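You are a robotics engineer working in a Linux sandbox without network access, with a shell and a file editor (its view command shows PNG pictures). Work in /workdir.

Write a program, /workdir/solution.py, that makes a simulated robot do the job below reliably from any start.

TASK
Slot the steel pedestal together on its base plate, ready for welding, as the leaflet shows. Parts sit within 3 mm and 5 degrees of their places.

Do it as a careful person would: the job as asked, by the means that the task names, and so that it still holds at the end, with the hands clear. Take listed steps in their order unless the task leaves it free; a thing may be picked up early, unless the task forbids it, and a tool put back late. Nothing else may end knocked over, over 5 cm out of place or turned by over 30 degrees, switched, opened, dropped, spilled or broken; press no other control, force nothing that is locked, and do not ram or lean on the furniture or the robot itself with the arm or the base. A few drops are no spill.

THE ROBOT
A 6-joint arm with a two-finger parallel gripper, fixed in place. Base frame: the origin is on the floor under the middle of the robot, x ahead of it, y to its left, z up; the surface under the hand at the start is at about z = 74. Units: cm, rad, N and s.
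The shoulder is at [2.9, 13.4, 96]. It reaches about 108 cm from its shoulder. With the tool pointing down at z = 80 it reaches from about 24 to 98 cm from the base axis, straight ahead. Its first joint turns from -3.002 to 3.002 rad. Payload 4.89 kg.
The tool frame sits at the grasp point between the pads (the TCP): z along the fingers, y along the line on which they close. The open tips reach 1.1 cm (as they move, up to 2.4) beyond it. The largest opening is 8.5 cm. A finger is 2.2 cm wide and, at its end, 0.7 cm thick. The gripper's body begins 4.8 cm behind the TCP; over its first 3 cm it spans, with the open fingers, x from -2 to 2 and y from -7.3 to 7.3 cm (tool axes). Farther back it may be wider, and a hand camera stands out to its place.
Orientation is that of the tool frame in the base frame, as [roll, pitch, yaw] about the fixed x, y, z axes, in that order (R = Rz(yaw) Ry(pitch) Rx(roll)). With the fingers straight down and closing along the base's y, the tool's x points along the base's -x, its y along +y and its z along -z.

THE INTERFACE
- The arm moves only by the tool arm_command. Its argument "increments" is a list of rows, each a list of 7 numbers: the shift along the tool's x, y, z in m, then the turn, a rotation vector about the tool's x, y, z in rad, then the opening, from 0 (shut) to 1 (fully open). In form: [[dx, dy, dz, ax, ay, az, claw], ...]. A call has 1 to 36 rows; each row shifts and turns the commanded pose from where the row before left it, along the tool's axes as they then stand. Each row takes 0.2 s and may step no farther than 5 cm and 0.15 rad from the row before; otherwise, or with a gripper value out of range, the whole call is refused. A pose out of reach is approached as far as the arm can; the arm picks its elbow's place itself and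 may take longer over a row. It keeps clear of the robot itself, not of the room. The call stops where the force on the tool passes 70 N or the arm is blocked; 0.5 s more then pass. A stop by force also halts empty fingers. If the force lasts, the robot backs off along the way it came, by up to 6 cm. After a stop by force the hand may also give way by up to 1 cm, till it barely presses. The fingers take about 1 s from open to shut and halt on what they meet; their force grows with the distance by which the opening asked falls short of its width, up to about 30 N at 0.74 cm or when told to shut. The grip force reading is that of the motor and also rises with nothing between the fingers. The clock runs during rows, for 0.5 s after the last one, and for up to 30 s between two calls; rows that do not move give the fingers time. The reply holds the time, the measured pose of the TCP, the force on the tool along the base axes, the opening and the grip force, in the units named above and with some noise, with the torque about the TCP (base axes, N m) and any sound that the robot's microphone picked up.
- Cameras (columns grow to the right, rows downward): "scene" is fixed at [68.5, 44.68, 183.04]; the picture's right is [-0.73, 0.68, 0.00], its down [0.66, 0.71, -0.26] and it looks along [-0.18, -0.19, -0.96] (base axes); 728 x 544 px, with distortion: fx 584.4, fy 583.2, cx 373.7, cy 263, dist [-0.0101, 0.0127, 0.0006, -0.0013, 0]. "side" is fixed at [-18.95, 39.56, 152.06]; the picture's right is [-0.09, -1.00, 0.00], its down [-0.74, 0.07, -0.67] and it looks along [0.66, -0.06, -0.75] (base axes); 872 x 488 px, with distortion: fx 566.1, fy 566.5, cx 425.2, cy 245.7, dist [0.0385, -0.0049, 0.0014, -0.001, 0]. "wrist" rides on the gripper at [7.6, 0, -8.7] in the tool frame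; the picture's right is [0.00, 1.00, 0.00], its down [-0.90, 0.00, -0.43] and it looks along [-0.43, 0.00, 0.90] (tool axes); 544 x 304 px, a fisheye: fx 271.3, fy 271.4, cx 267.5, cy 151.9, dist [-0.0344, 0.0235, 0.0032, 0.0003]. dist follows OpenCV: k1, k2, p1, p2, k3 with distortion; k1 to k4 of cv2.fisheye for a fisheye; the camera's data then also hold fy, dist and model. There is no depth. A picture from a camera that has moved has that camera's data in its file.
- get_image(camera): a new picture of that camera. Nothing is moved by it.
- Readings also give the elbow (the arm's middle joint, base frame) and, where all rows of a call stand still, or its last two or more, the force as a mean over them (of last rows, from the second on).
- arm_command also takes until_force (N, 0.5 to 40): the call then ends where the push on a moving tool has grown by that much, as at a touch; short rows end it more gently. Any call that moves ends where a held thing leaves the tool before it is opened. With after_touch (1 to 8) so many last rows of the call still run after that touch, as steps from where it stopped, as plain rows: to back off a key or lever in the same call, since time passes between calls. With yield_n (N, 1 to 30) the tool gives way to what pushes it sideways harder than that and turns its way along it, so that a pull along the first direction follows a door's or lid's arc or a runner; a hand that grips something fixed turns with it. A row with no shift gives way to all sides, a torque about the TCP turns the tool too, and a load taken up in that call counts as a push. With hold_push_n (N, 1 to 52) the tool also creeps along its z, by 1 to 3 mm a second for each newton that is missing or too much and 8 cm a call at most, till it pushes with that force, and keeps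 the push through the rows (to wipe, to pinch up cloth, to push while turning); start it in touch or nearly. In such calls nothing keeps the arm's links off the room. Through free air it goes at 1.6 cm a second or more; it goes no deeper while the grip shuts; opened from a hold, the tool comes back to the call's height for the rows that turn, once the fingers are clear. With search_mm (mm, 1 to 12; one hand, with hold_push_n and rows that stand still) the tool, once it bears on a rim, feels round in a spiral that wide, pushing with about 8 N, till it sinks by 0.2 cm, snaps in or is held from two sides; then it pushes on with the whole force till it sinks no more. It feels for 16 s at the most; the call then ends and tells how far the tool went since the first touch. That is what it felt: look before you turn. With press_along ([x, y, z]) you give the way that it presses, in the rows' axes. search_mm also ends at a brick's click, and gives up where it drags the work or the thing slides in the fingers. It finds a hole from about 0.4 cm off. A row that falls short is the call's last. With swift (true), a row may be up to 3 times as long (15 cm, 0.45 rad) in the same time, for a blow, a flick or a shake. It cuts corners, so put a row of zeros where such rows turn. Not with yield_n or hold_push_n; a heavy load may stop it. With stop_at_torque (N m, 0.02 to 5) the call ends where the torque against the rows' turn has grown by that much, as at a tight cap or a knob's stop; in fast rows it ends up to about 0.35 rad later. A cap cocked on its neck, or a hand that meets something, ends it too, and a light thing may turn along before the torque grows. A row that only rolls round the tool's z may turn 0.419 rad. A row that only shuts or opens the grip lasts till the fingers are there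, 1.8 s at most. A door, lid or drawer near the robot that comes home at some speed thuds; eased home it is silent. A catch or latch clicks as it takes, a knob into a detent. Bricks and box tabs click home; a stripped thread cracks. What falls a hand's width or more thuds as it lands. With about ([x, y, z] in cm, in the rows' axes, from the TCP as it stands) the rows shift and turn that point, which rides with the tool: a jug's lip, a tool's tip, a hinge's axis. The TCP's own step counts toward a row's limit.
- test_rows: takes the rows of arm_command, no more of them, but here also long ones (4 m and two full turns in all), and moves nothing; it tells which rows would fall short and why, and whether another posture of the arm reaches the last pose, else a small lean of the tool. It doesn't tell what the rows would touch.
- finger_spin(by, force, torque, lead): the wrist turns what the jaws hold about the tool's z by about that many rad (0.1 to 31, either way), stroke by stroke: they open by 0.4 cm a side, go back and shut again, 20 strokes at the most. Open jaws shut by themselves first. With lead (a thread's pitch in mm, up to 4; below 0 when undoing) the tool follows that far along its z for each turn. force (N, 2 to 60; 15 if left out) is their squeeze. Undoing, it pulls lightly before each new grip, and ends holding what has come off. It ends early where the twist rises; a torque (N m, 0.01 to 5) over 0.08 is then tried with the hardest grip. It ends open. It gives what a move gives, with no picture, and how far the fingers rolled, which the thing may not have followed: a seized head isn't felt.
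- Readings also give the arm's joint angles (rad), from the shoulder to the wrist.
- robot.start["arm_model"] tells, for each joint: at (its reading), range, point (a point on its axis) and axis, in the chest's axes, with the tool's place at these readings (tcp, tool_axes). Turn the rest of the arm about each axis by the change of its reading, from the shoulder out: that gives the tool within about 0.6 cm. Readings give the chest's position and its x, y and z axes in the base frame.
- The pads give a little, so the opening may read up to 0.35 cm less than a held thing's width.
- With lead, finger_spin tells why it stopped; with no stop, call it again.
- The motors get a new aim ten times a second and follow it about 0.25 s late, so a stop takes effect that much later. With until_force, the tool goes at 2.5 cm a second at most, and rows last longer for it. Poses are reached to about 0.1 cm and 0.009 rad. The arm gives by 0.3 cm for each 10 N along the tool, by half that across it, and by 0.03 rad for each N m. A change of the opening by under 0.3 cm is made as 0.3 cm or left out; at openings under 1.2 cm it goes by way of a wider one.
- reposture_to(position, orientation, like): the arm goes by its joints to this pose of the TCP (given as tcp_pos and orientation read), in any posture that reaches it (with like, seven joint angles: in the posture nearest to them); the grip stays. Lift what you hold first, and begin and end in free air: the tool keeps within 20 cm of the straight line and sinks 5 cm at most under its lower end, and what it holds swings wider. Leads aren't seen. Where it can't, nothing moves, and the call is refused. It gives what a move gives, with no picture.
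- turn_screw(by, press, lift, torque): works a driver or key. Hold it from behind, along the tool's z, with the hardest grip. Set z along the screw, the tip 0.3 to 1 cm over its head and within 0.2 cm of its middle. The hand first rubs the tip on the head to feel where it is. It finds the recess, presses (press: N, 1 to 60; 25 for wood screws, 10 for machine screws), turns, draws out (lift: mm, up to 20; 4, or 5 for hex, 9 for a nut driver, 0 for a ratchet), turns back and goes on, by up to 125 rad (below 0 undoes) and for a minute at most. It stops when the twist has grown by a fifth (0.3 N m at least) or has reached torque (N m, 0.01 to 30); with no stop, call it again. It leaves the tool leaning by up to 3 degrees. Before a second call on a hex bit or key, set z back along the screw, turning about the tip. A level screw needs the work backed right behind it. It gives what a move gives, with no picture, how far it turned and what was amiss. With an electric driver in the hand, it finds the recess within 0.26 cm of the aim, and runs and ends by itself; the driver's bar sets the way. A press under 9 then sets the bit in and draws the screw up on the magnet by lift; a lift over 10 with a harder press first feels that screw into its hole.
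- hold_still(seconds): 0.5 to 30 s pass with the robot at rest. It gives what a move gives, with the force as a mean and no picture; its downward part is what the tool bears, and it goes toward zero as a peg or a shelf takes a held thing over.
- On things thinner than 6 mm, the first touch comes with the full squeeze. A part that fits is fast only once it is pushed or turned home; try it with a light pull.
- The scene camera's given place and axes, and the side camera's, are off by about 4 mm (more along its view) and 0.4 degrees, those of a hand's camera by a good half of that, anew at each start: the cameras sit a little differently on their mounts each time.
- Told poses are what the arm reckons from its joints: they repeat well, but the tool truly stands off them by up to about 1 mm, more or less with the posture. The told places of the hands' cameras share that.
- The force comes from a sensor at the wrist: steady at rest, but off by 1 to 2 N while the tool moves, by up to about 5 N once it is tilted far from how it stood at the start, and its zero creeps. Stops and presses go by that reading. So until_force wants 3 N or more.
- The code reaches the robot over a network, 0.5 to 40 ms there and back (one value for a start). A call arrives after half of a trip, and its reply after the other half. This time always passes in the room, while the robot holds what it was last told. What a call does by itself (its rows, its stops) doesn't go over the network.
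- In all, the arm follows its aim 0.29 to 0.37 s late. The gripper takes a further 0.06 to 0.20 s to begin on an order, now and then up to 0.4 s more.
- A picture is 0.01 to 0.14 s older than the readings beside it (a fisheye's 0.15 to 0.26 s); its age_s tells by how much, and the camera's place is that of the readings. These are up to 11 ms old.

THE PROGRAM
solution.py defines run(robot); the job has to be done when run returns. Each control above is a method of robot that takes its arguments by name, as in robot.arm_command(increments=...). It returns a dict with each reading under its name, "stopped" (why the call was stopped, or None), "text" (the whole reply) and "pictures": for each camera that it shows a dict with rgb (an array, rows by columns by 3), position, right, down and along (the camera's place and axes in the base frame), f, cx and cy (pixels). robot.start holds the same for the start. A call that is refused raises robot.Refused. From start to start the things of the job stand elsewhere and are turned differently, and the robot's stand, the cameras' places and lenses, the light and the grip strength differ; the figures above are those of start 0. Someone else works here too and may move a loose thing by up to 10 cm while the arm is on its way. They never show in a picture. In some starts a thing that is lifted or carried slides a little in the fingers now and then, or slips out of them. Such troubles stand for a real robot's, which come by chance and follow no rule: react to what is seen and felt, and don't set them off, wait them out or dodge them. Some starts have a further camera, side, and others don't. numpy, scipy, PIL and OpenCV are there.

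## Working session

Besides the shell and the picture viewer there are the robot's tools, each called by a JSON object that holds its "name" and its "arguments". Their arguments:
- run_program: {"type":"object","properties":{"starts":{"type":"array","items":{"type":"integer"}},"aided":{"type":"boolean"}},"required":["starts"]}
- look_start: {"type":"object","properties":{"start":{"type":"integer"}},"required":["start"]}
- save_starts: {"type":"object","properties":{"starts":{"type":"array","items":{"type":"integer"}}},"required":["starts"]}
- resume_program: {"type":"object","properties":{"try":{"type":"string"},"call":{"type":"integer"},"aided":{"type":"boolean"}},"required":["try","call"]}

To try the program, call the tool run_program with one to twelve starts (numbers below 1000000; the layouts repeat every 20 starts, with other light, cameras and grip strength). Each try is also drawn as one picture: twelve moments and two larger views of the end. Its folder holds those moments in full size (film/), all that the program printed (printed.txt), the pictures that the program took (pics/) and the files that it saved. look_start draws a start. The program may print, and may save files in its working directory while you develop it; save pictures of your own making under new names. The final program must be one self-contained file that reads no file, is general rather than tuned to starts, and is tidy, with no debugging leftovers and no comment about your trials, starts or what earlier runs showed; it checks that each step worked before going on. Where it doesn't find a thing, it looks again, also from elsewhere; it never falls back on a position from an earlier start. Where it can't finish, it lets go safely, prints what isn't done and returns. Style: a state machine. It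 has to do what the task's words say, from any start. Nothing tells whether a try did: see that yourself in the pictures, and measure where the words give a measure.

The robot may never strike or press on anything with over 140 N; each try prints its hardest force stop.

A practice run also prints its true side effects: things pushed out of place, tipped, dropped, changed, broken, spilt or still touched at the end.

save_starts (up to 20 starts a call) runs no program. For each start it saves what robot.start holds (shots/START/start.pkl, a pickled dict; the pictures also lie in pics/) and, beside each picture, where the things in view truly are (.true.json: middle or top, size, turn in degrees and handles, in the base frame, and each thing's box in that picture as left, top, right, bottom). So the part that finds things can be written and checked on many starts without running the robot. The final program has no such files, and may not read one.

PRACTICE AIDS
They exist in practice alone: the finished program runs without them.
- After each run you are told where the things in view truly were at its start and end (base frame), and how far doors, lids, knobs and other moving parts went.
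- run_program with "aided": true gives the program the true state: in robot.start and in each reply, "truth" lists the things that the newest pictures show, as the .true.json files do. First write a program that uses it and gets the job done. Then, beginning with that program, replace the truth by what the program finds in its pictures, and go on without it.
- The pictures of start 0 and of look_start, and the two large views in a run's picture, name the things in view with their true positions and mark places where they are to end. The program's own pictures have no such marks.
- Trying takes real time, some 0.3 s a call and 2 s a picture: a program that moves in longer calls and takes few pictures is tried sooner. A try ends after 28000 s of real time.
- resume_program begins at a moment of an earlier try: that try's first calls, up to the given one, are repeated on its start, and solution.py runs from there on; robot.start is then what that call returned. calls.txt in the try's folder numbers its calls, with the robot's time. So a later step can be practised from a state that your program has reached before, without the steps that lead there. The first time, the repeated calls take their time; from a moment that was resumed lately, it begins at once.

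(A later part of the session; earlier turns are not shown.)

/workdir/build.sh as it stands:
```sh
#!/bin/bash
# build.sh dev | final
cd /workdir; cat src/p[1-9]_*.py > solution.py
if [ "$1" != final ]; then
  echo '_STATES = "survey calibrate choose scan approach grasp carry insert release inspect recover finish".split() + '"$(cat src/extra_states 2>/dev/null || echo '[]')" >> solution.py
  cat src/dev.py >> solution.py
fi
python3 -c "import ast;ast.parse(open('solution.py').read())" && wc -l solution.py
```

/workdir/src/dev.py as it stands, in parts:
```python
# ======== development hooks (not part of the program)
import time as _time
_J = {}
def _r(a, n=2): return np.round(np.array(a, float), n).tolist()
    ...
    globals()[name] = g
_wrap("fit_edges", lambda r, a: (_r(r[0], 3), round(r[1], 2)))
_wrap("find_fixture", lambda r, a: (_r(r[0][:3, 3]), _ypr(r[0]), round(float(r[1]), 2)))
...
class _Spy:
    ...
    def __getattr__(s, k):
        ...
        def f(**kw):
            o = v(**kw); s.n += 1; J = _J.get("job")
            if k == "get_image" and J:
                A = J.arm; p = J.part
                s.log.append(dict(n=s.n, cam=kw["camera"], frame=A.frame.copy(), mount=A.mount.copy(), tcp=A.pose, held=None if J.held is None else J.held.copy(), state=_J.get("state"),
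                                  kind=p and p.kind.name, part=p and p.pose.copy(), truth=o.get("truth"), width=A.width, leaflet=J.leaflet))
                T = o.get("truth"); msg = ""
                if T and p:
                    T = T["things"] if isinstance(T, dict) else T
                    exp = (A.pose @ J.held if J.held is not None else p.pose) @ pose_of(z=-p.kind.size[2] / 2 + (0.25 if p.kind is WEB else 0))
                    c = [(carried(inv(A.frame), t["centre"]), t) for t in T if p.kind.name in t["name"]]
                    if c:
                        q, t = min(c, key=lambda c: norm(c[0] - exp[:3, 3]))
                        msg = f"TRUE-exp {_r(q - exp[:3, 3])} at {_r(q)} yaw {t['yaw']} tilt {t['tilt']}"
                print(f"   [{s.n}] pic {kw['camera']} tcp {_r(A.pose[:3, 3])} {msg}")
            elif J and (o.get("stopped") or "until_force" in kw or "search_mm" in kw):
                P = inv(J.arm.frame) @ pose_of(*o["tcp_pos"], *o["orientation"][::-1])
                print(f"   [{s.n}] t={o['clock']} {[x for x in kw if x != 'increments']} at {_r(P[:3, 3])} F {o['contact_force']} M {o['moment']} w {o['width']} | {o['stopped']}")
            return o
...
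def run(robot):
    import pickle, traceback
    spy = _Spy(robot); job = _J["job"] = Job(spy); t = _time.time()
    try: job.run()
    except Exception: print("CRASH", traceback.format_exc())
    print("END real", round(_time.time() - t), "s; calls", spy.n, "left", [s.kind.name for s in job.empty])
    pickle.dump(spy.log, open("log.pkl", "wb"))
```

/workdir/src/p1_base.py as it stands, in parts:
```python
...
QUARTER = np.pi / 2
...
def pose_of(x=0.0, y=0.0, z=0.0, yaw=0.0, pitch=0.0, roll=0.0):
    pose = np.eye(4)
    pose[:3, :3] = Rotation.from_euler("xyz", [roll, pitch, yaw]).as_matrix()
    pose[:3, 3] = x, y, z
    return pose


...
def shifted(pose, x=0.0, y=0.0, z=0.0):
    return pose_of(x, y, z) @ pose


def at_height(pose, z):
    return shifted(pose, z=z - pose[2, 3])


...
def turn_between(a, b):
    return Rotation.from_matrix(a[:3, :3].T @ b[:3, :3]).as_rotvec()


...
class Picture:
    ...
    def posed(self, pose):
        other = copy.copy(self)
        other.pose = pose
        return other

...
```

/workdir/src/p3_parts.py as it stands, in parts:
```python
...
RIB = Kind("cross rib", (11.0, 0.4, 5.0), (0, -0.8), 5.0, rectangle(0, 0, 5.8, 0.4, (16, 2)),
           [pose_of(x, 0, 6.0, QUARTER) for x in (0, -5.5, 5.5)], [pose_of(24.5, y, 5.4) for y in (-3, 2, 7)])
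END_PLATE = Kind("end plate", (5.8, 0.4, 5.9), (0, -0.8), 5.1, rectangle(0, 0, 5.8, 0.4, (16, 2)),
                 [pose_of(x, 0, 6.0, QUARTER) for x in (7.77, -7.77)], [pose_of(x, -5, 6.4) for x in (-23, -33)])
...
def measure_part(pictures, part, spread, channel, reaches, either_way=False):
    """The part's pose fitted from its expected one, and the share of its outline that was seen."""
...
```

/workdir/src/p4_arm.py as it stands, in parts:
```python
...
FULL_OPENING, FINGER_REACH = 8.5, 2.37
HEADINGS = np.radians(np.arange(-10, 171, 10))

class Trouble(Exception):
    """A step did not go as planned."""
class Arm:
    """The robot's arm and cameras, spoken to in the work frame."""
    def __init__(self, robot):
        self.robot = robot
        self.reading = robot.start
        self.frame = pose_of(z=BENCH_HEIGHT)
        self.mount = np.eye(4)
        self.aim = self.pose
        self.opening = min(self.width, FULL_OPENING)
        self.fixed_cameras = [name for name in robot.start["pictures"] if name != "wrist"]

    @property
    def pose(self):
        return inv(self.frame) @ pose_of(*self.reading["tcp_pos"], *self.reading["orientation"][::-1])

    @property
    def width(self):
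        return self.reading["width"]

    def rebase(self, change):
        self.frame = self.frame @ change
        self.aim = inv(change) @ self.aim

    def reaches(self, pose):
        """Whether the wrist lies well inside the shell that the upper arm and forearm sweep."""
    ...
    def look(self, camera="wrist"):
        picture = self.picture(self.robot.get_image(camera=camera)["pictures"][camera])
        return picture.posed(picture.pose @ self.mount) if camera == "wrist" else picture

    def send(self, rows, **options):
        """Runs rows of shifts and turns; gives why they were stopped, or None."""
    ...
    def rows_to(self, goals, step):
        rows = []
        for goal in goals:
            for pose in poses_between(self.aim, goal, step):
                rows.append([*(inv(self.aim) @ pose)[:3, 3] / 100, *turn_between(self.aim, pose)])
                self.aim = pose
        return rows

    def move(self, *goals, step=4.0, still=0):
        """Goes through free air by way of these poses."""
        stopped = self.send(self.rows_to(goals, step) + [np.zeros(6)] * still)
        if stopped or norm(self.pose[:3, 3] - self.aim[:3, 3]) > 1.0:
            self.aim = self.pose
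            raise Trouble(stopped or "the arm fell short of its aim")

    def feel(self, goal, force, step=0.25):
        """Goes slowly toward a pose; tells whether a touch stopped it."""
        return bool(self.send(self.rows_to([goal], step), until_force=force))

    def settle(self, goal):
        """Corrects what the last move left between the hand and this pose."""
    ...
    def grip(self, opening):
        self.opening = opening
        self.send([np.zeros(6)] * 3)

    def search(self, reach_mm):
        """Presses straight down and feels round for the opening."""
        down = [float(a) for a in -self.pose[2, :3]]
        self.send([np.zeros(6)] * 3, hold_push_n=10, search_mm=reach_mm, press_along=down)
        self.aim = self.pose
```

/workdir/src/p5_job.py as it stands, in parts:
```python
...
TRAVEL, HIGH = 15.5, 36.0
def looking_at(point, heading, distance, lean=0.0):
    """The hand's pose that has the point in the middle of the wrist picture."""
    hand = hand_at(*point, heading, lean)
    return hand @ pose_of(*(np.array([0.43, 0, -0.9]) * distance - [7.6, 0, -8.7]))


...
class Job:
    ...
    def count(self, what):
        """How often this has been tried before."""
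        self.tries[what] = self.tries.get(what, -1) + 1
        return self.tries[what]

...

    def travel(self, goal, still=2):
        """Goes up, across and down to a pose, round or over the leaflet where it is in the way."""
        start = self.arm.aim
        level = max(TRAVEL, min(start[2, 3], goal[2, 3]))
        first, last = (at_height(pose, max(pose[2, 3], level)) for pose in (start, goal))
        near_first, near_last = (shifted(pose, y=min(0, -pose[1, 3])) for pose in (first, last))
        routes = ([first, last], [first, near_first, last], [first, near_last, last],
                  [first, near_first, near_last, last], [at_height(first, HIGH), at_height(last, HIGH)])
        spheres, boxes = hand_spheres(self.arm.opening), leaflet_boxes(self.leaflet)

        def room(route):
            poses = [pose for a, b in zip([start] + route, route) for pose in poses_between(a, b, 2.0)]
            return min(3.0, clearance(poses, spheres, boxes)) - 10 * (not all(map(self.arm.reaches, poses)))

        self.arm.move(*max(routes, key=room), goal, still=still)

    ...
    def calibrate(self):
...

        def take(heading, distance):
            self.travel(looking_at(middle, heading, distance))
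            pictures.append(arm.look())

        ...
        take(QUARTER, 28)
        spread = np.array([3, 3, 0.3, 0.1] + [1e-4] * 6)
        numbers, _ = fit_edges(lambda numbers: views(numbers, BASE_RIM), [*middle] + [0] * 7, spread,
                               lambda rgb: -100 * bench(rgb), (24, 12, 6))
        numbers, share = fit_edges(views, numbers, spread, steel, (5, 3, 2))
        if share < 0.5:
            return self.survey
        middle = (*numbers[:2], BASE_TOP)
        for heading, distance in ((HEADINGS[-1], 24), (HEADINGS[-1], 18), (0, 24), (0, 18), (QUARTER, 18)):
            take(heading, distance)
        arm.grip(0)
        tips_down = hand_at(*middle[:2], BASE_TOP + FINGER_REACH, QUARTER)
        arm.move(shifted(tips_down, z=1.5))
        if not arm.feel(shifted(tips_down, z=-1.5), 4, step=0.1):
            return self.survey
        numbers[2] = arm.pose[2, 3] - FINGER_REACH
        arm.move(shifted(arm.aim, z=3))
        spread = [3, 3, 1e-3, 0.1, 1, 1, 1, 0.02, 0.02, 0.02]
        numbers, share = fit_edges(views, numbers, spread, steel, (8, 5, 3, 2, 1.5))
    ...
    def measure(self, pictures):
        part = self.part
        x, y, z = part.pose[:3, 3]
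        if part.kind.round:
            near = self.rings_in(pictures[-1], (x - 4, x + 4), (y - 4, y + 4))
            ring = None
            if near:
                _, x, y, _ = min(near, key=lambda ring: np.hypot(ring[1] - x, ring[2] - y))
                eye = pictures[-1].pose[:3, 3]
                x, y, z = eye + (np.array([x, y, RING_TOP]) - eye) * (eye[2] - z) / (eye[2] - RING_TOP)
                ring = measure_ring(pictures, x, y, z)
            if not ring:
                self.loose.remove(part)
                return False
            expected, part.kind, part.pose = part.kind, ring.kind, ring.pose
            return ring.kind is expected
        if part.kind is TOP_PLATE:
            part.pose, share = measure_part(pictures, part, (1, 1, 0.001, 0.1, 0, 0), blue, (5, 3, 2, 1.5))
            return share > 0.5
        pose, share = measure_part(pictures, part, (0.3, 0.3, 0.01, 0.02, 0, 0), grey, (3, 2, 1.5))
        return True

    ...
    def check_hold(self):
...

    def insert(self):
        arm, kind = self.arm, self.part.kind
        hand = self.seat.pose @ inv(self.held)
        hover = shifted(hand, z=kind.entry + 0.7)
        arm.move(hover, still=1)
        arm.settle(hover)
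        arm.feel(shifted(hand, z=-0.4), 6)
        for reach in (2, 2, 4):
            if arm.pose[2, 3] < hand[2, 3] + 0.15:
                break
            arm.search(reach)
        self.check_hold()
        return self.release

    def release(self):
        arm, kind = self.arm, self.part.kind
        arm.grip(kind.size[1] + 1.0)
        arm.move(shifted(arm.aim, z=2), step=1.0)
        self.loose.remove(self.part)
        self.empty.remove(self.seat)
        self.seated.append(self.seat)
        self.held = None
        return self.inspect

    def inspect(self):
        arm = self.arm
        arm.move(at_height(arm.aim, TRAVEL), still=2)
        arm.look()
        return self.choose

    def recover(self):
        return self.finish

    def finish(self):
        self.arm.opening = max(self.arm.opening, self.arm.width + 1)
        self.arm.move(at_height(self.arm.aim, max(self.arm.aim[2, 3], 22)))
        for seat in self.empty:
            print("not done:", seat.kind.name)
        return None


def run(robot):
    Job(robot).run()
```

View /workdir/runs/009_start1/film.png

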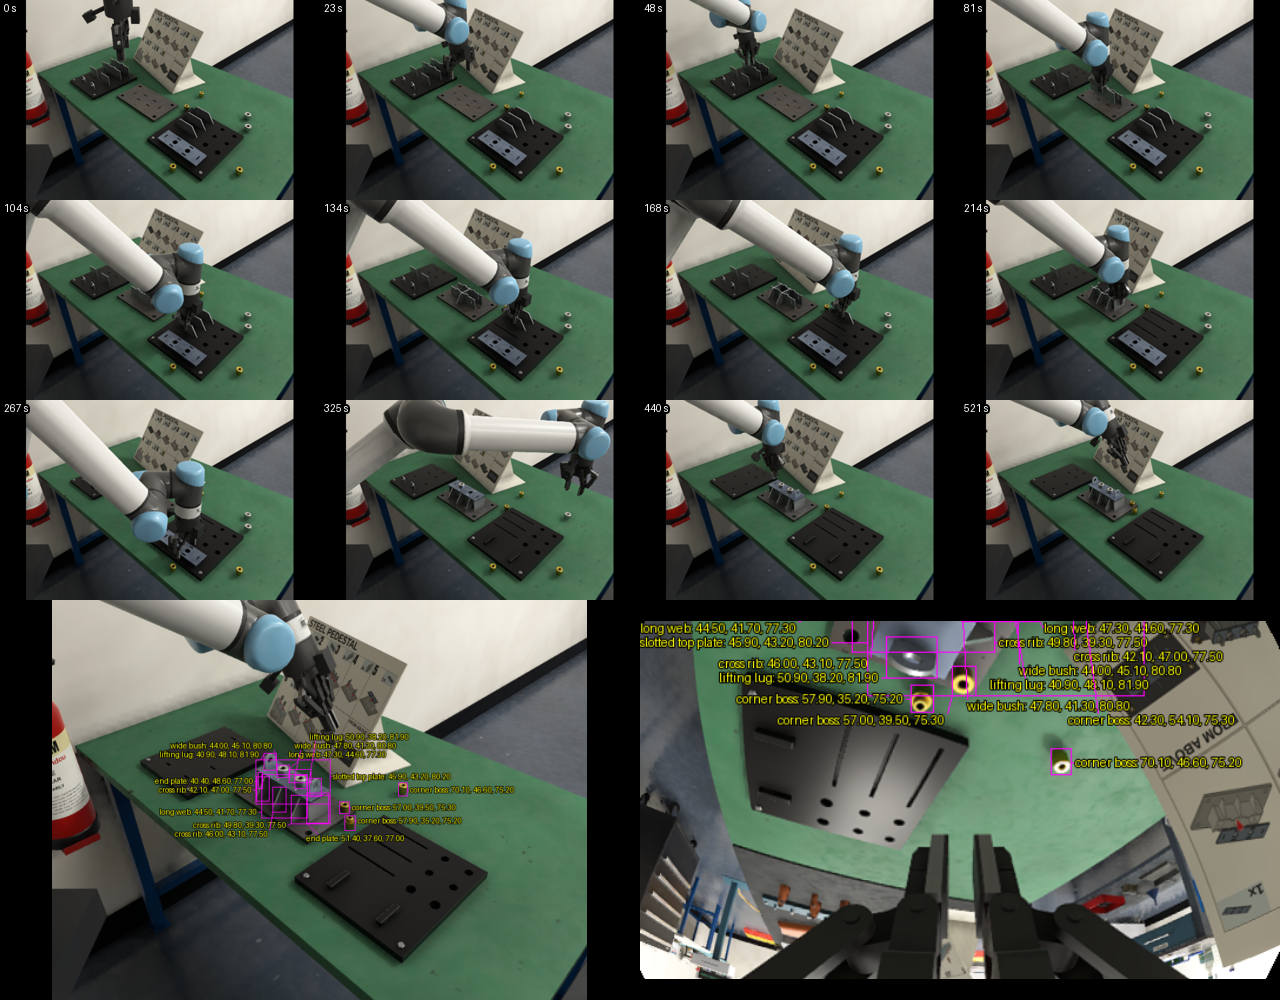

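```bash
cd /workdir; for r in 005 006; do echo "#### $r"; sed -n '/def run/,$p' runs/${r}_start7/solution.py | head -40; head -70 runs/${r}_start7/printed.txt | cut -c1-170; done
```

```text
#### 005
def run(robot):
    A=Arm(robot)
    O=np.array([62.6,3.9]); U=np.array([[.70711,-.70711],[.70711,.70711]])
    W=lambda u,v,z: np.r_[O+np.array([u,v])@U,z]
    A.go(W(-29,11,85),down(np.pi/4),still=3)
    p0=A.p.copy(); R0=A.R.copy()
    def step(d,still=0,step=4,**kw):
        rows,A.p,A.R=A.rows([(A.p+d,A.R)],A.claw,step)
        L=robot.arm_command(increments=rows+[[0]*6+[A.claw]]*still,**kw)
        print(np.round(A.p-p0,2),'got',np.round(L['tcp_pos']-p0,2),'err',np.round(L['tcp_pos']-A.p,2),np.round(Rot.from_matrix(rpy(L['orientation'])@A.R.T).as_rotvec()*1000,1),L['contact_force'],L['clock'])
    for ax in (0,1):
        for s,n in ((1,8),(-1,12),(1,4)):
            for i in range(n): step(np.eye(3)[ax]*.04*s)
    print('down')
    for i in range(6): step(np.array([0,0,-.5]),still=1)
    print('up')
    for i in range(3): step(np.array([0,0,1]),still=1)
    print('down until')
    for i in range(3): step(np.array([0,0,-1]),still=1,until_force=10)
    print('rest')
    for i in range(3): 
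        L=robot.hold_still(seconds=3); print(np.round(L['tcp_pos']-A.p,2))
    print('spiral in')
    for rep in range(3):
        step(np.array([1.,-1,0])*(-1)**rep,still=2)
        way=[(A.p+a*np.array([np.cos(t),np.sin(t),0]),A.R) for a,t in zip(np.linspace(.3,0,13),np.arange(13)*np.pi/2)]
        rows,A.p,A.R=A.rows(way,A.claw); robot.arm_command(increments=rows); step(np.zeros(3))
go [49.87 32.18 85.  ] -> [49.84, 32.15, 85.09] rot [ 0.0017 -0.0011 -0.0018] F [-0.2, -0.1, 0.1] M [0.02, -0.04, -0.01] w 8.51 0.0 None []
[0.04 0.   0.  ] got [-0.01 -0.05  0.1 ] err [-0.05 -0.05  0.1 ] [ 1.7 -1.1 -1.8] [-0.1, 0.0, 0.0] 4.5
[0.08 0.   0.  ] got [ 0.05 -0.    0.1 ] err [-0.03 -0.    0.1 ] [ 1.7 -1.1 -1.8] [-0.2, -0.4, 0.1] 5.3
[0.12 0.   0.  ] got [ 0.05 -0.    0.11] err [-0.07 -0.    0.11] [ 1.7 -1.1 -1.8] [-0.1, -0.2, 0.3] 6.1
[0.16 0.   0.  ] got [ 0.2  -0.03  0.1 ] err [ 0.04 -0.03  0.1 ] [ 1.7 -1.1 -1.8] [-0.5, -0.2, 0.6] 6.9
[0.2 0.  0. ] got [ 0.2  -0.03  0.1 ] err [-0.   -0.03  0.1 ] [ 1.7 -1.1 -1.8] [-0.3, -0.1, 0.4] 7.7
[0.24 0.   0.  ] got [ 0.2  -0.03  0.1 ] err [-0.04 -0.03  0.1 ] [ 1.7 -1.1 -1.8] [-0.2, -0.1, 0.4] 8.5
[0.28 0.   0.  ] got [ 0.3  -0.01  0.08] err [ 0.02 -0.01  0.08] [ 1.7 -1.1 -1.8] [0.0, -0.6, 0.0] 9.3
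[0.32 0.   0.  ] got [ 0.31 -0.01  0.09] err [-0.01 -0.01  0.09] [ 1.7 -1.1 -1.8] [0.2, -0.7, -0.1] 10.2
[0.28 0.   0.  ] got [ 0.31 -0.01  0.09] err [ 0.03 -0.01  0.09] [ 1.7 -1.1 -1.8] [-0.2, -0.6, 0.1] 11.0
[0.24 0.   0.  ] got [ 0.31 -0.01  0.09] err [ 0.07 -0.01  0.09] [ 1.7 -1.1 -1.8] [0.1, -0.8, -0.1] 11.8
[0.2 0.  0. ] got [ 0.19 -0.05  0.09] err [-0.01 -0.05  0.09] [ 1.7 -1.1 -1.8] [0.1, 0.1, 0.1] 12.6
[0.16 0.   0.  ] got [ 0.19 -0.04  0.08] err [ 0.03 -0.04  0.08] [ 1.7 -1.1 -1.8] [0.2, 0.0, -0.1] 13.4
[0.12 0.   0.  ] got [ 0.06 -0.    0.12] err [-0.06 -0.    0.12] [ 1.7 -1.1 -1.8] [-0.3, 0.4, 0.3] 14.2
[0.08 0.   0.  ] got [ 0.06 -0.    0.12] err [-0.02 -0.    0.12] [ 1.7 -1.1 -1.8] [-0.4, 0.4, 0.2] 15.0
[0.04 0.   0.  ] got [ 0.06 -0.    0.12] err [ 0.02 -0.    0.12] [ 1.7 -1.1 -1.8] [-0.3, 0.4, 0.3] 15.8
[0. 0. 0.] got [-0.04 -0.04  0.11] err [-0.04 -0.04  0.11] [ 1.7 -1.1 -1.8] [-0.1, 0.5, -0.2] 16.6
[-0.04  0.    0.  ] got [-0.04 -0.04  0.11] err [-0.   -0.04  0.11] [ 1.7 -1.1 -1.8] [-0.3, 0.3, -0.2] 17.5
[-0.08  0.    0.  ] got [-0.04 -0.04  0.11] err [ 0.04 -0.04  0.11] [ 1.7 -1.1 -1.8] [-0.3, 0.3, 0.0] 18.3
[-0.12  0.    0.  ] got [-0.15  0.02  0.11] err [-0.03  0.02  0.11] [ 1.7 -1.1 -1.8] [0.0, 0.0, -0.8] 19.1
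[-0.16  0.    0.  ] got [-0.15  0.02  0.11] err [0.01 0.02 0.11] [ 1.7 -1.1 -1.8] [-0.1, 0.0, -0.7] 19.9
[-0.12  0.    0.  ] got [-0.15  0.02  0.11] err [-0.03  0.02  0.11] [ 1.7 -1.1 -1.8] [-0.1, -0.1, -0.5] 20.7
[-0.08  0.    0.  ] got [-0.15  0.02  0.11] err [-0.07  0.02  0.11] [ 1.7 -1.1 -1.8] [0.0, -0.1, -0.6] 21.5
[-0.04  0.    0.  ] got [-0.03 -0.03  0.09] err [ 0.01 -0.03  0.09] [ 1.7 -1.1 -1.8] [-0.3, -0.2, -0.2] 22.3
[0. 0. 0.] got [-0.03 -0.03  0.09] err [-0.03 -0.03  0.09] [ 1.7 -1.1 -1.8] [-0.4, -0.2, -0.3] 23.1
[0.   0.04 0.  ] got [-0.03 -0.03  0.09] err [-0.03 -0.07  0.09] [ 1.7 -1.1 -1.8] [-0.3, -0.2, 0.0] 23.9
[0.   0.08 0.  ] got [0.01 0.12 0.1 ] err [0.01 0.04 0.1 ] [ 1.7 -1.1 -1.8] [-0.6, -0.3, 0.2] 24.8
[0.   0.12 0.  ] got [0.01 0.12 0.11] err [ 0.01 -0.    0.11] [ 1.7 -1.1 -1.8] [-0.7, -0.5, 0.1] 25.6
[0.   0.16 0.  ] got [0.01 0.12 0.11] err [ 0.01 -0.04  0.11] [ 1.7 -1.1 -1.8] [-0.6, -0.5, 0.2] 26.4
[0.  0.2 0. ] got [-0.03  0.21  0.11] err [-0.03  0.01  0.11] [ 1.7 -1.1 -1.8] [-0.6, -0.9, 0.0] 27.2
[0.   0.24 0.  ] got [-0.03  0.21  0.11] err [-0.03 -0.03  0.11] [ 1.7 -1.1 -1.8] [-0.5, -0.8, -0.1] 28.0
[0.   0.28 0.  ] got [-0.07  0.27  0.09] err [-0.07 -0.01  0.09] [ 1.7 -1.1 -1.8] [-0.5, -0.4, -0.1] 28.8
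[0.   0.32 0.  ] got [-0.    0.31  0.09] err [-0.   -0.01  0.09] [ 1.7 -1.1 -1.8] [-0.8, -0.5, 0.0] 29.6
[0.   0.28 0.  ] got [-0.    0.32  0.1 ] err [-0.    0.04  0.1 ] [ 1.7 -1.1 -1.8] [-0.7, -0.6, -0.1] 30.4
[0.   0.24 0.  ] got [-0.03  0.21  0.11] err [-0.03 -0.03  0.11] [ 1.7 -1.1 -1.8] [-0.4, 0.2, 0.3] 31.3
[0.  0.2 0. ] got [-0.03  0.21  0.1 ] err [-0.03  0.01  0.1 ] [ 1.7 -1.1 -1.8] [-0.4, 0.1, 0.1] 32.1
[0.   0.16 0.  ] got [-0.03  0.21  0.1 ] err [-0.03  0.05  0.1 ] [ 1.7 -1.1 -1.8] [-0.5, 0.3, 0.0] 32.9
[0.   0.12 0.  ] got [-0.    0.11  0.12] err [-0.   -0.01  0.12] [ 1.7 -1.1 -1.8] [-0.4, 0.2, 0.1] 33.7
[0.   0.08 0.  ] got [-0.    0.11  0.12] err [-0.    0.03  0.12] [ 1.7 -1.1 -1.8] [-0.4, 0.3, 0.0] 34.5
[0.   0.04 0.  ] got [-0.03 -0.02  0.1 ] err [-0.03 -0.06  0.1 ] [ 1.7 -1.1 -1.8] [-0.5, 0.3, 0.2] 35.3
[0. 0. 0.] got [-0.03 -0.02  0.09] err [-0.03 -0.02  0.09] [ 1.7 -1.1 -1.8] [-0.3, 0.3, 0.0] 36.1
[ 0.   -0.04  0.  ] got [-0.03 -0.02  0.09] err [-0.03  0.02  0.09] [ 1.7 -1.1 -1.8] [-0.4, 0.3, -0.1] 36.9
[ 0.   -0.08  0.  ] got [ 0.01 -0.11  0.12] err [ 0.01 -0.03  0.12] [ 1.7 -1.1 -1.8] [-0.4, 0.1, 0.3] 37.8
[ 0.   -0.12  0.  ] got [ 0.01 -0.11  0.12] err [0.01 0.01 0.12] [ 1.7 -1.1 -1.8] [-0.5, 0.1, 0.2] 38.6
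[ 0.   -0.16  0.  ] got [ 0.01 -0.11  0.12] err [0.01 0.05 0.12] [ 1.7 -1.1 -1.8] [-0.3, 0.2, 0.2] 39.4
[ 0.   -0.12  0.  ] got [ 0.01 -0.11  0.12] err [0.01 0.01 0.12] [ 1.7 -1.1 -1.8] [-0.4, 0.1, 0.3] 40.2
[ 0.   -0.08  0.  ] got [ 0.01 -0.11  0.12] err [ 0.01 -0.03  0.12] [ 1.7 -1.1 -1.8] [-0.4, 0.3, 0.2] 41.0
[ 0.   -0.04  0.  ] got [ 0.01 -0.11  0.12] err [ 0.01 -0.07  0.12] [ 1.7 -1.1 -1.8] [-0.5, 0.0, 0.3] 41.8
[0. 0. 0.] got [-0.03 -0.02  0.1 ] err [-0.03 -0.02  0.1 ] [ 1.7 -1.1 -1.8] [-0.4, -0.2, 0.2] 42.6
down
[ 0.   0.  -0.5] got [-0.02 -0.   -0.4 ] err [-0.02 -0.    0.1 ] [ 1.7 -1.1 -1.8] [-0.4, -0.4, 0.2] 43.6
[ 0.  0. -1.] got [-0.03 -0.02 -0.91] err [-0.03 -0.02  0.09] [ 1.7 -1.1 -1.8] [-0.8, 0.5, 0.0] 44.6
[ 0.   0.  -1.5] got [-0.02 -0.   -1.41] err [-0.02 -0.    0.09] [ 1.7 -1.1 -1.8] [0.0, 0.0, 0.3] 45.7
[ 0.  0. -2.] got [-0.02 -0.02 -1.93] err [-0.02 -0.02  0.07] [ 1.7 -1.1 -1.8] [-0.2, 0.1, 0.3] 46.7
[ 0.   0.  -2.5] got [-0.05 -0.   -2.42] err [-0.05 -0.    0.08] [ 1.7 -1.1 -1.8] [-0.1, -0.2, 0.4] 47.7
[ 0.  0. -3.] got [-0.02 -0.   -2.94] err [-0.02 -0.    0.06] [ 1.7 -1.1 -1.8] [-0.4, 0.2, -0.1] 48.7
up
[ 0.  0. -2.] got [-0.04  0.01 -1.9 ] err [-0.04  0.01  0.1 ] [ 1.7 -1.1 -1.8] [-0.2, 0.3, -0.6] 49.7
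[ 0.  0. -1.] got [-0.03  0.01 -0.93] err [-0.03  0.01  0.07] [ 1.7 -1.1 -1.8] [-0.2, -0.4, -0.5] 50.7
[0. 0. 0.] got [-0.03  0.01  0.07] err [-0.03  0.01  0.07] [ 1.7 -1.1 -1.8] [-0.1, -0.1, -0.5] 51.7
down until
[ 0.  0. -1.] got [-0.02  0.02 -0.9 ] err [-0.02  0.02  0.1 ] [ 1.7 -1.1 -1.8] [-0.4, 0.0, 0.6] 53.0
[ 0.  0. -2.] got [-0.03  0.01 -1.95] err [-0.03  0.01  0.05] [ 1.7 -1.1 -1.8] [-0.8, 0.2, 0.1] 54.2
[ 0.  0. -3.] got [-0.01  0.03 -2.92] err [-0.01  0.03  0.08] [ 1.7 -1.1 -1.8] [-0.8, 0.4, 0.2] 55.4
rest
[-0.02  0.02  0.08]
[-0.02  0.02  0.08]
[-0.02  0.02  0.08]
spiral in
[ 1. -1. -3.] got [ 0.99 -1.02 -2.95] err [-0.01 -0.02  0.05] [ 1.7 -1.1 -1.8] [-0.6, -0.1, 0.3] 67.1
#### 006
def run(robot):
    A=Arm(robot)
    O=np.array([62.6,3.9]); U=np.array([[.70711,-.70711],[.70711,.70711]])
    W=lambda u,v,z: np.r_[O+np.array([u,v])@U,z]
    A.go(W(-29,11,85),down(np.pi/4),still=3)
    def step(d,r=(0,0,0),still=0,step=4,**kw):
        rows,A.p,A.R=A.rows([(A.p+d,Rot.from_rotvec(r).as_matrix()@A.R)],A.claw,step)
        L=robot.arm_command(increments=rows+[[0]*6+[A.claw]]*still,**kw)
        print(np.round(A.p,2),np.round(Rot.from_matrix(A.R).as_euler('xyz'),3),'got',L['tcp_pos'],L['orientation'],L['joint angles'])
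    Z=np.zeros(3)
    for s,n in ((1,14),(-1,14)):
        for i in range(n): step(np.array([.02,0,0])*s,still=2)
    print('yaw')
    for s,n in ((1,10),(-1,10)):
        for i in range(n): step(Z,np.array([0,0,.002])*s,still=1)
    print('pitch')
    for s,n in ((1,8),(-1,8)):
        for i in range(n): step(Z,np.array([.707,-.707,0])*.002*s,still=1)
    print('yield')
    for i in range(10): step(np.array([.02,0,0]),still=1,yield_n=10)
    print('about')
    for i in range(10): step(np.array([.02,0,0]),still=1,about=[0,0,1])
go [49.87 32.18 85.  ] -> [49.84, 32.13, 85.02] rot [-0.0003  0.0025  0.0012] F [0.0, -0.2, 0.0] M [0.03, -0.01, -0.01] w 8.51 0.0 None []
[49.89 32.18 85.  ] [-3.142  0.    -2.356] got [49.85, 32.11, 85.02] [-3.142, -0.002, -2.355] [0.384, 0.339, 0.0, 1.986, 2.323, 1.571, -0.405]
[49.91 32.18 85.  ] [-3.142  0.    -2.356] got [49.92, 32.14, 85.03] [-3.142, -0.002, -2.355] [0.384, 0.34, 0.0, 1.983, 2.323, 1.571, -0.405]
[49.93 32.18 85.  ] [-3.142  0.    -2.356] got [49.92, 32.14, 85.03] [-3.142, -0.002, -2.355] [0.384, 0.34, 0.0, 1.983, 2.323, 1.571, -0.405]
[49.95 32.18 85.  ] [-3.142  0.    -2.356] got [49.92, 32.14, 85.03] [-3.142, -0.002, -2.355] [0.384, 0.34, 0.0, 1.983, 2.323, 1.571, -0.405]
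[49.97 32.18 85.  ] [-3.142  0.    -2.356] got [49.92, 32.14, 85.03] [-3.142, -0.002, -2.355] [0.384, 0.34, 0.0, 1.983, 2.323, 1.571, -0.405]
[49.99 32.18 85.  ] [-3.142  0.    -2.356] got [49.92, 32.14, 85.03] [-3.142, -0.002, -2.355] [0.384, 0.34, 0.0, 1.983, 2.323, 1.571, -0.405]
[50.01 32.18 85.  ] [-3.142  0.    -2.356] got [49.92, 32.14, 85.03] [-3.142, -0.002, -2.355] [0.384, 0.34, 0.0, 1.983, 2.323, 1.571, -0.405]
[50.03 32.18 85.  ] [-3.142  0.    -2.356] got [49.92, 32.14, 85.03] [-3.142, -0.002, -2.355] [0.384, 0.34, 0.0, 1.983, 2.323, 1.571, -0.405]
[50.05 32.18 85.  ] [-3.142  0.    -2.356] got [49.92, 32.14, 85.03] [-3.142, -0.002, -2.355] [0.384, 0.34, 0.0, 1.983, 2.323, 1.571, -0.405]
[50.07 32.18 85.  ] [-3.142  0.    -2.356] got [50.01, 32.18, 85.12] [-3.142, -0.002, -2.355] [0.384, 0.34, 0.0, 1.979, 2.32, 1.571, -0.405]
[50.09 32.18 85.  ] [-3.142  0.    -2.356] got [50.01, 32.18, 85.12] [-3.142, -0.002, -2.355] [0.384, 0.34, 0.0, 1.979, 2.32, 1.571, -0.405]
[50.11 32.18 85.  ] [-3.142  0.    -2.356] got [50.01, 32.18, 85.12] [-3.142, -0.002, -2.355] [0.384, 0.34, 0.0, 1.979, 2.32, 1.571, -0.405]
[50.13 32.18 85.  ] [-3.142  0.    -2.356] got [50.01, 32.18, 85.12] [-3.142, -0.002, -2.355] [0.384, 0.34, 0.0, 1.979, 2.32, 1.571, -0.405]
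[50.15 32.18 85.  ] [-3.142  0.    -2.356] got [50.01, 32.18, 85.12] [-3.142, -0.002, -2.355] [0.384, 0.34, 0.0, 1.979, 2.32, 1.571, -0.405]
[50.13 32.18 85.  ] [-3.142  0.    -2.356] got [50.01, 32.18, 85.12] [-3.142, -0.002, -2.355] [0.384, 0.34, 0.0, 1.979, 2.32, 1.571, -0.405]
[50.11 32.18 85.  ] [-3.142  0.    -2.356] got [50.01, 32.18, 85.12] [-3.142, -0.002, -2.355] [0.384, 0.34, 0.0, 1.979, 2.32, 1.571, -0.405]
[50.09 32.18 85.  ] [-3.142  0.    -2.356] got [50.01, 32.18, 85.12] [-3.142, -0.002, -2.355] [0.384, 0.34, 0.0, 1.979, 2.32, 1.571, -0.405]
[50.07 32.18 85.  ] [-3.142  0.    -2.356] got [50.01, 32.18, 85.12] [-3.142, -0.002, -2.355] [0.384, 0.34, 0.0, 1.979, 2.32, 1.571, -0.405]
[50.05 32.18 85.  ] [-3.142  0.    -2.356] got [50.01, 32.18, 85.12] [-3.142, -0.002, -2.355] [0.384, 0.34, 0.0, 1.979, 2.32, 1.571, -0.405]
[50.03 32.18 85.  ] [-3.142  0.    -2.356] got [50.01, 32.18, 85.12] [-3.142, -0.002, -2.355] [0.384, 0.34, 0.0, 1.979, 2.32, 1.571, -0.405]
[50.01 32.18 85.  ] [-3.142  0.    -2.356] got [49.9, 32.18, 85.12] [-3.142, -0.002, -2.355] [0.384, 0.339, 0.0, 1.983, 2.32, 1.571, -0.405]
[49.99 32.18 85.  ] [-3.142  0.    -2.356] got [49.9, 32.18, 85.12] [-3.142, -0.002, -2.355] [0.384, 0.339, 0.0, 1.983, 2.32, 1.571, -0.405]
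[49.97 32.18 85.  ] [-3.142  0.    -2.356] got [49.9, 32.18, 85.12] [-3.142, -0.002, -2.355] [0.384, 0.339, 0.0, 1.983, 2.32, 1.571, -0.405]
[49.95 32.18 85.  ] [-3.142  0.    -2.356] got [49.9, 32.18, 85.12] [-3.142, -0.002, -2.355] [0.384, 0.339, 0.0, 1.983, 2.32, 1.571, -0.405]
[49.93 32.18 85.  ] [-3.142  0.    -2.356] got [49.9, 32.18, 85.12] [-3.142, -0.002, -2.355] [0.384, 0.339, 0.0, 1.983, 2.32, 1.571, -0.405]
[49.91 32.18 85.  ] [-3.142  0.    -2.356] got [49.9, 32.18, 85.12] [-3.142, -0.002, -2.355] [0.384, 0.339, 0.0, 1.983, 2.32, 1.571, -0.405]
[49.89 32.18 85.  ] [-3.142  0.    -2.356] got [49.9, 32.18, 85.12] [-3.142, -0.002, -2.355] [0.384, 0.339, 0.0, 1.983, 2.32, 1.571, -0.405]
[49.87 32.18 85.  ] [-3.142  0.    -2.356] got [49.9, 32.18, 85.12] [-3.142, -0.002, -2.355] [0.384, 0.339, 0.0, 1.983, 2.32, 1.571, -0.405]
yaw
[49.87 32.18 85.  ] [-3.142  0.    -2.354] got [49.9, 32.18, 85.12] [-3.142, -0.002, -2.355] [0.384, 0.339, 0.0, 1.983, 2.32, 1.571, -0.405]
[49.87 32.18 85.  ] [-3.142  0.    -2.352] got [49.9, 32.18, 85.12] [-3.142, -0.002, -2.355] [0.384, 0.339, 0.0, 1.983, 2.32, 1.571, -0.405]
[49.87 32.18 85.  ] [ 3.142  0.    -2.35 ] got [49.9, 32.18, 85.12] [-3.142, -0.002, -2.355] [0.384, 0.339, 0.0, 1.983, 2.32, 1.571, -0.405]
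[49.87 32.18 85.  ] [-3.142  0.    -2.348] got [49.83, 32.12, 85.12] [-3.141, -0.002, -2.346] [0.384, 0.337, 0.0, 1.986, 2.321, 1.571, -0.414]
[49.87 32.18 85.  ] [-3.142  0.    -2.346] got [49.83, 32.12, 85.11] [-3.141, -0.002, -2.346] [0.384, 0.337, 0.0, 1.984, 2.321, 1.571, -0.414]
[49.87 32.18 85.  ] [-3.142  0.    -2.344] got [49.83, 32.12, 85.11] [-3.141, -0.002, -2.346] [0.384, 0.337, 0.0, 1.984, 2.321, 1.571, -0.414]
[49.87 32.18 85.  ] [-3.142  0.    -2.342] got [49.83, 32.12, 85.11] [-3.141, -0.002, -2.346] [0.384, 0.337, 0.0, 1.984, 2.321, 1.571, -0.414]
[49.87 32.18 85.  ] [-3.142  0.    -2.34 ] got [49.83, 32.12, 85.11] [-3.141, -0.002, -2.346] [0.384, 0.337, 0.0, 1.984, 2.321, 1.571, -0.414]
[49.87 32.18 85.  ] [ 3.142  0.    -2.338] got [49.84, 32.13, 85.0] [-3.142, -0.002, -2.337] [0.384, 0.339, 0.0, 1.986, 2.323, 1.571, -0.422]
[49.87 32.18 85.  ] [-3.142  0.    -2.336] got [49.84, 32.13, 85.0] [-3.142, -0.002, -2.337] [0.384, 0.339, 0.0, 1.986, 2.323, 1.571, -0.422]
[49.87 32.18 85.  ] [-3.142  0.    -2.338] got [49.84, 32.13, 85.0] [-3.142, -0.002, -2.337] [0.384, 0.339, 0.0, 1.986, 2.323, 1.571, -0.422]
[49.87 32.18 85.  ] [ 3.142  0.    -2.34 ] got [49.84, 32.13, 85.0] [-3.142, -0.002, -2.337] [0.384, 0.339, 0.0, 1.986, 2.323, 1.571, -0.422]
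[49.87 32.18 85.  ] [-3.142  0.    -2.342] got [49.84, 32.13, 85.0] [3.142, -0.002, -2.346] [0.384, 0.339, 0.0, 1.986, 2.323, 1.571, -0.414]
[49.87 32.18 85.  ] [-3.142  0.    -2.344] got [49.84, 32.13, 85.0] [3.142, -0.002, -2.346] [0.384, 0.339, 0.0, 1.986, 2.323, 1.571, -0.414]
[49.87 32.18 85.  ] [-3.142  0.    -2.346] got [49.84, 32.13, 85.0] [3.142, -0.002, -2.346] [0.384, 0.339, 0.0, 1.986, 2.323, 1.571, -0.414]
[49.87 32.18 85.  ] [ 3.142  0.    -2.348] got [49.84, 32.13, 85.0] [3.142, -0.002, -2.346] [0.384, 0.339, 0.0, 1.986, 2.323, 1.571, -0.414]
[49.87 32.18 85.  ] [-3.142  0.    -2.35 ] got [49.84, 32.13, 85.0] [3.142, -0.002, -2.346] [0.384, 0.339, 0.0, 1.986, 2.323, 1.571, -0.414]
[49.87 32.18 85.  ] [-3.142  0.    -2.352] got [49.84, 32.13, 85.0] [-3.141, -0.002, -2.355] [0.384, 0.339, 0.0, 1.986, 2.323, 1.571, -0.405]
[49.87 32.18 85.  ] [-3.142  0.    -2.354] got [49.84, 32.13, 85.0] [-3.141, -0.002, -2.355] [0.384, 0.339, 0.0, 1.986, 2.323, 1.571, -0.405]
[49.87 32.18 85.  ] [-3.142  0.    -2.356] got [49.84, 32.13, 85.0] [-3.141, -0.002, -2.355] [0.384, 0.339, 0.0, 1.986, 2.323, 1.571, -0.405]
pitch
[49.87 32.18 85.  ] [-3.142e+00  2.000e-03 -2.356e+00] got [49.84, 32.13, 85.0] [-3.141, -0.002, -2.355] [0.384, 0.339, 0.0, 1.986, 2.323, 1.571, -0.405]
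[49.87 32.18 85.  ] [-3.142  0.004 -2.356] got [49.84, 32.13, 85.0] [-3.141, -0.002, -2.355] [0.384, 0.339, 0.0, 1.986, 2.323, 1.571, -0.405]
[49.87 32.18 85.  ] [ 3.142  0.006 -2.356] got [49.83, 32.13, 85.01] [-3.14, 0.007, -2.354] [0.382, 0.337, 0.0, 1.993, 2.337, 1.571, -0.405]
[49.87 32.18 85.  ] [ 3.142  0.008 -2.356] got [49.83, 32.13, 85.0] [-3.14, 0.007, -2.354] [0.384, 0.337, 0.0, 1.993, 2.337, 1.571, -0.405]
[49.87 32.18 85.  ] [-3.142  0.01  -2.356] got [49.83, 32.13, 85.0] [-3.14, 0.007, -2.354] [0.384, 0.337, 0.0, 1.993, 2.337, 1.571, -0.405]
[49.87 32.18 85.  ] [-3.142  0.012 -2.356] got [49.83, 32.13, 85.0] [-3.14, 0.007, -2.354] [0.384, 0.337, 0.0, 1.993, 2.337, 1.571, -0.405]
[49.87 32.18 85.  ] [-3.142  0.014 -2.356] got [49.83, 32.13, 85.0] [-3.14, 0.007, -2.354] [0.384, 0.337, 0.0, 1.993, 2.337, 1.571, -0.405]
[49.87 32.18 85.  ] [-3.142  0.016 -2.356] got [49.9, 32.15, 85.02] [3.138, 0.017, -2.355] [0.379, 0.335, 0.0, 1.998, 2.349, 1.56, -0.408]
[49.87 32.18 85.  ] [-3.142  0.014 -2.356] got [49.9, 32.16, 85.02] [3.138, 0.017, -2.355] [0.379, 0.335, 0.0, 1.998, 2.349, 1.56, -0.408]
[49.87 32.18 85.  ] [-3.142  0.012 -2.356] got [49.9, 32.16, 85.02] [3.138, 0.017, -2.355] [0.379, 0.335, 0.0, 1.998, 2.349, 1.56, -0.408]
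[49.87 32.18 85.  ] [-3.142  0.01  -2.356] got [49.85, 32.16, 85.04] [-3.14, 0.007, -2.354] [0.384, 0.337, 0.0, 1.991, 2.337, 1.571, -0.405]
[49.87 32.18 85.  ] [-3.142  0.008 -2.356] got [49.85, 32.16, 85.04] [-3.14, 0.007, -2.354] [0.384, 0.337, 0.0, 1.991, 2.335, 1.571, -0.405]
[49.87 32.18 85.  ] [-3.142  0.006 -2.356] got [49.85, 32.16, 85.04] [-3.14, 0.007, -2.354] [0.384, 0.337, 0.0, 1.991, 2.335, 1.571, -0.405]
[49.87 32.18 85.  ] [-3.142  0.004 -2.356] got [49.85, 32.16, 85.04] [-3.14, 0.007, -2.354] [0.384, 0.337, 0.0, 1.991, 2.335, 1.571, -0.405]
[49.87 32.18 85.  ] [-3.142e+00  2.000e-03 -2.356e+00] got [49.86, 32.17, 85.04] [3.141, -0.002, -2.355] [0.384, 0.339, 0.0, 1.984, 2.323, 1.571, -0.403]
[49.87 32.18 85.  ] [-3.142  0.    -2.356] got [49.86, 32.17, 85.04] [3.141, -0.002, -2.355] [0.384, 0.339, 0.0, 1.984, 2.323, 1.571, -0.405]
yield
[49.89 32.18 85.  ] [-3.142  0.    -2.356] got [49.86, 32.17, 85.04] [3.141, -0.002, -2.355] [0.384, 0.339, 0.0, 1.984, 2.323, 1.571, -0.403]
[49.91 32.18 85.  ] [-3.142  0.    -2.356] got [49.86, 32.17, 85.04] [3.141, -0.002, -2.355] [0.384, 0.339, 0.0, 1.984, 2.323, 1.571, -0.405]
```

```bash
cd /workdir/src; python3 - <<'E'
import re
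def sub(f,a,b):
    s=open(f).read(); assert s.count(a)==1,(f,a,s.count(a)); open(f,'w').write(s.replace(a,b))
f='p4_arm.py'
sub(f,'''        self.mount = np.eye(4)
        self.aim''','''        self.mount = np.eye(4)
        self.bias = np.zeros(3)
        self.sightings = []
        self.aim''')
sub(f,'''        return inv(self.frame) @ pose_of(*self.reading["tcp_pos"], *self.reading["orientation"][::-1])
''','''        return inv(self.frame) @ shifted(self.told, *self.bias)
''')
sub(f,'''    @property
    def pose(self):''','''    @property
    def told(self):
        return pose_of(*self.reading["tcp_pos"], *self.reading["orientation"][::-1])

    @property
    def pose(self):''')
sub(f,'''        picture = self.picture(self.robot.get_image(camera=camera)["pictures"][camera])
        return picture.posed(picture.pose @ self.mount) if camera == "wrist" else picture
''','''        data = self.robot.get_image(camera=camera)["pictures"][camera]
        picture = self.picture(data)
        if camera != "wrist":
            return picture
        self.sightings.append((self.told, np.array(data["position"])))
        return picture.posed(picture.pose @ self.mount)

    def find_bias(self):
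        """How far the TCP's readings lie, sideways, from where the wrist camera's places put it."""
        terms = np.vstack([np.c_[told[:2, :3], np.eye(2)] for told, _ in self.sightings] + [[0, 0, 1, 0, 0]])
        gaps = np.concatenate([eye[:2] - told[:2, 3] for told, eye in self.sightings] + [WRIST_CAMERA[2:]])
        self.bias[:2] = np.linalg.lstsq(terms, gaps, rcond=None)[0][3:]
''')
sub(f,'''HEADINGS =''','''WRIST_CAMERA, WRIST_VIEW = np.array([7.6, 0, -8.7]), np.array([-0.43, 0, 0.9])
HEADINGS =''')
sub(f,'''        if stopped or norm(self.pose[:3, 3] - self.aim[:3, 3]) > 1.0:
            self.aim = self.pose
            raise Trouble(stopped or "the arm fell short of its aim")
''','''        pose = self.pose
        gap = self.aim[:3, 3] - pose[:3, 3]
        if stopped or norm(gap) > 2.0:
            self.aim = pose
            raise Trouble(stopped or "the arm fell short of its aim")
        turn = Rotation.from_rotvec(np.clip(turn_between(pose, self.aim), -0.005, 0.005))
        self.aim = shifted(pose, *np.clip(gap, -0.07, 0.07))
        self.aim[:3, :3] = pose[:3, :3] @ turn.as_matrix()
''')
sub(f,'''        return bool(self.send(self.rows_to([goal], step), until_force=force))
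''','''        stopped = self.send(self.rows_to([goal], step), until_force=force)
        if stopped and "left the tool" in stopped:
            raise Trouble(stopped)
        return bool(stopped)
''')
f='p5_job.py'
sub(f,"np.array([0.43, 0, -0.9]) * distance - [7.6, 0, -8.7]","-WRIST_VIEW * distance - WRIST_CAMERA")
sub(f,'''        def take(heading, distance):
            self.travel(looking_at(middle, heading, distance))
''','''        def take(heading, distance, aside=0.0):
            self.travel(shifted(looking_at(middle, heading, distance), x=aside), least=0)
''')
sub(f,'''        for heading, distance in ((HEADINGS[-1], 24), (HEADINGS[-1], 18), (0, 24), (0, 18), (QUARTER, 18)):
            take(heading, distance)
''','''        for view in ((0, 25), (0, 19), (QUARTER, 21, -13), (QUARTER, 21, 13), (HEADINGS[-1], 25), (HEADINGS[-1], 19), (QUARTER, 18)):
            take(*view)
        arm.find_bias()
''')
sub(f,'''    def travel(self, goal, still=2):''','''    def travel(self, goal, least=TRAVEL):''')
sub(f,"level = max(TRAVEL,","level = max(least,")
sub(f,"goal, still=still)","goal, still=2)")
sub(f,'''        pose, share = measure_part(pictures, part, (0.3, 0.3, 0.01, 0.02, 0, 0), grey, (3, 2, 1.5))
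        return True''','''        pose, share = measure_part(pictures, part, (0.3, 0.3, 0.01, 0.01, 0, 0), grey, (5, 3, 2, 1.5))
        if share > 0.5:
            part.pose = shifted(part.pose, *(pose - part.pose)[:3, 3])
        return True''')
s=open(f).read()
a=s.index("    def insert(self):"); b=s.index("    def release(self):")
s=s[:a]+'''    def insert(self):
        arm, kind = self.arm, self.part.kind
        hand = self.seat.pose @ inv(self.held)
        along, across = self.seat.pose[:3, 0], self.seat.pose[:3, 1]
        if kind is RIB:
            home = self.lower(shifted(hand, *0.6 * along), kind.entry, 2.9, across) and self.lower(hand, 2.5, 0, along, 0.4)
        elif kind is END_PLATE:
            outward = np.sign(hand[0, 3]) * 0.4
            home = self.lower(shifted(hand, x=outward), kind.entry, 1.5) and self.lower(hand, 0.9, 0, None, 0.6)
        else:
            home = self.lower(hand, kind.entry, 0)
        self.check_hold()
        if not home and self.count(self.seat) < 2:
            arm.move(at_height(arm.aim, hand[2, 3] + kind.entry + 2.5), step=0.5, still=1)
            return self.carry
        return self.release

    def lower(self, hand, rim, depth, way=None, gap=0.8):
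        """Lowers the part past a rim to a depth, both counted from its seat; feels for the opening."""
        arm = self.arm
        hover = shifted(hand, z=rim + gap)
        arm.move(hover, step=1.0, still=1)
        arm.settle(hover)
        for reach in (2, 4, None):
            arm.feel(at_height(arm.aim, hand[2, 3] + (depth or -0.4)), 6)
            if arm.pose[2, 3] < hand[2, 3] + depth + 0.4:
                return True
            if not reach or norm((arm.pose - hand)[:2, 3]) > 0.6:
                return False
            if way is None:
                arm.search(reach)
            else:
                arm.sweep(way, reach / 5)

'''+s[b:]
s=s.replace('''    def recover(self):
        return self.finish
''','''    def recover(self):
        arm = self.arm
        if self.count("recover") > 6:
            return self.finish
        lost = self.held is not None
        self.held = None
        arm.grip(min(FULL_OPENING, max(arm.width, self.part.kind.size[1]) + 1.6))
        arm.move(at_height(arm.aim, TRAVEL + 6), still=2)
        for camera in ("wrist", *arm.fixed_cameras):
            arm.look(camera)
        if self.part.kind.round:
            return self.scan
        if lost:
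            self.loose.remove(self.part)
            self.empty.remove(next(seat for seat in self.empty if seat.kind is self.part.kind))
        return self.choose
''')
open(f,'w').write(s)
open('p4_arm.py','a').write('''
    def sweep(self, way, reach):
        """Bears lightly on a rim and slides to and fro along one way, till the part sinks."""
        start = self.pose
        for offset in np.r_[0:reach:0.08, reach:-reach - 0.01:-0.08]:
            self.send(self.rows_to([shifted(start, *(way * offset - (0, 0, 0.2)))], 0.25))
            if self.pose[2, 3] < start[2, 3] - 0.13:
                break
        self.send(self.rows_to([shifted(self.aim, *(self.pose - self.aim)[:3, 3])], 0.25))
''')
sub('dev.py','''P = inv(J.arm.frame) @ pose_of(*o["tcp_pos"], *o["orientation"][::-1])''','''P = inv(J.arm.frame) @ pose_of(*(o["tcp_pos"] + J.arm.bias), *o["orientation"][::-1])''')
sub('dev.py','''| {o['stopped']}")''','''| {str(o['stopped']).split(';')[0].replace('stopped in row','r').replace('the force on the tool changed by as much as was asked','F')}")''')
sub('dev.py',"(_r(r[0], 3), round(r[1], 2))","(_r(r[0], 3), round(float(r[1]), 2))")
sub('dev.py','def run(robot):','''_sweep = Arm.sweep
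def _sw(s, way, reach):
    p = s.pose; n = s.robot.n; _sweep(s, way, reach); print("   SWEEP", _r(way), reach, "moved", _r((s.pose - p)[:3, 3]), "calls", s.robot.n - n, "F", s.reading["contact_force"])
Arm.sweep = _sw
_fb = Arm.find_bias
def _b(s): _fb(s); print("   BIAS", _r(s.bias, 3))
Arm.find_bias = _b
def run(robot):''')
sub('dev.py','''    pickle.dump(spy.log, open("log.pkl", "wb"))''','''    pickle.dump(spy.log, open("log.pkl", "wb"))
    open("full.txt", "w").write(_buf.getvalue())
    _print("\\n".join(l for l in _buf.getvalue().split("\\n") if l.startswith(("trouble", "END", "not done", "CRASH", "Trace", "  File", "NOTE")) or "Error" in l)[-900:])''')
sub('dev.py','import time as _time','''import time as _time, io as _io
_buf = _io.StringIO(); _print = print
def print(*a): _print(*a, file=_buf)''')
E
cd ..; ./build.sh dev; python3 -c "import solution"
```

```text
994 solution.py
```

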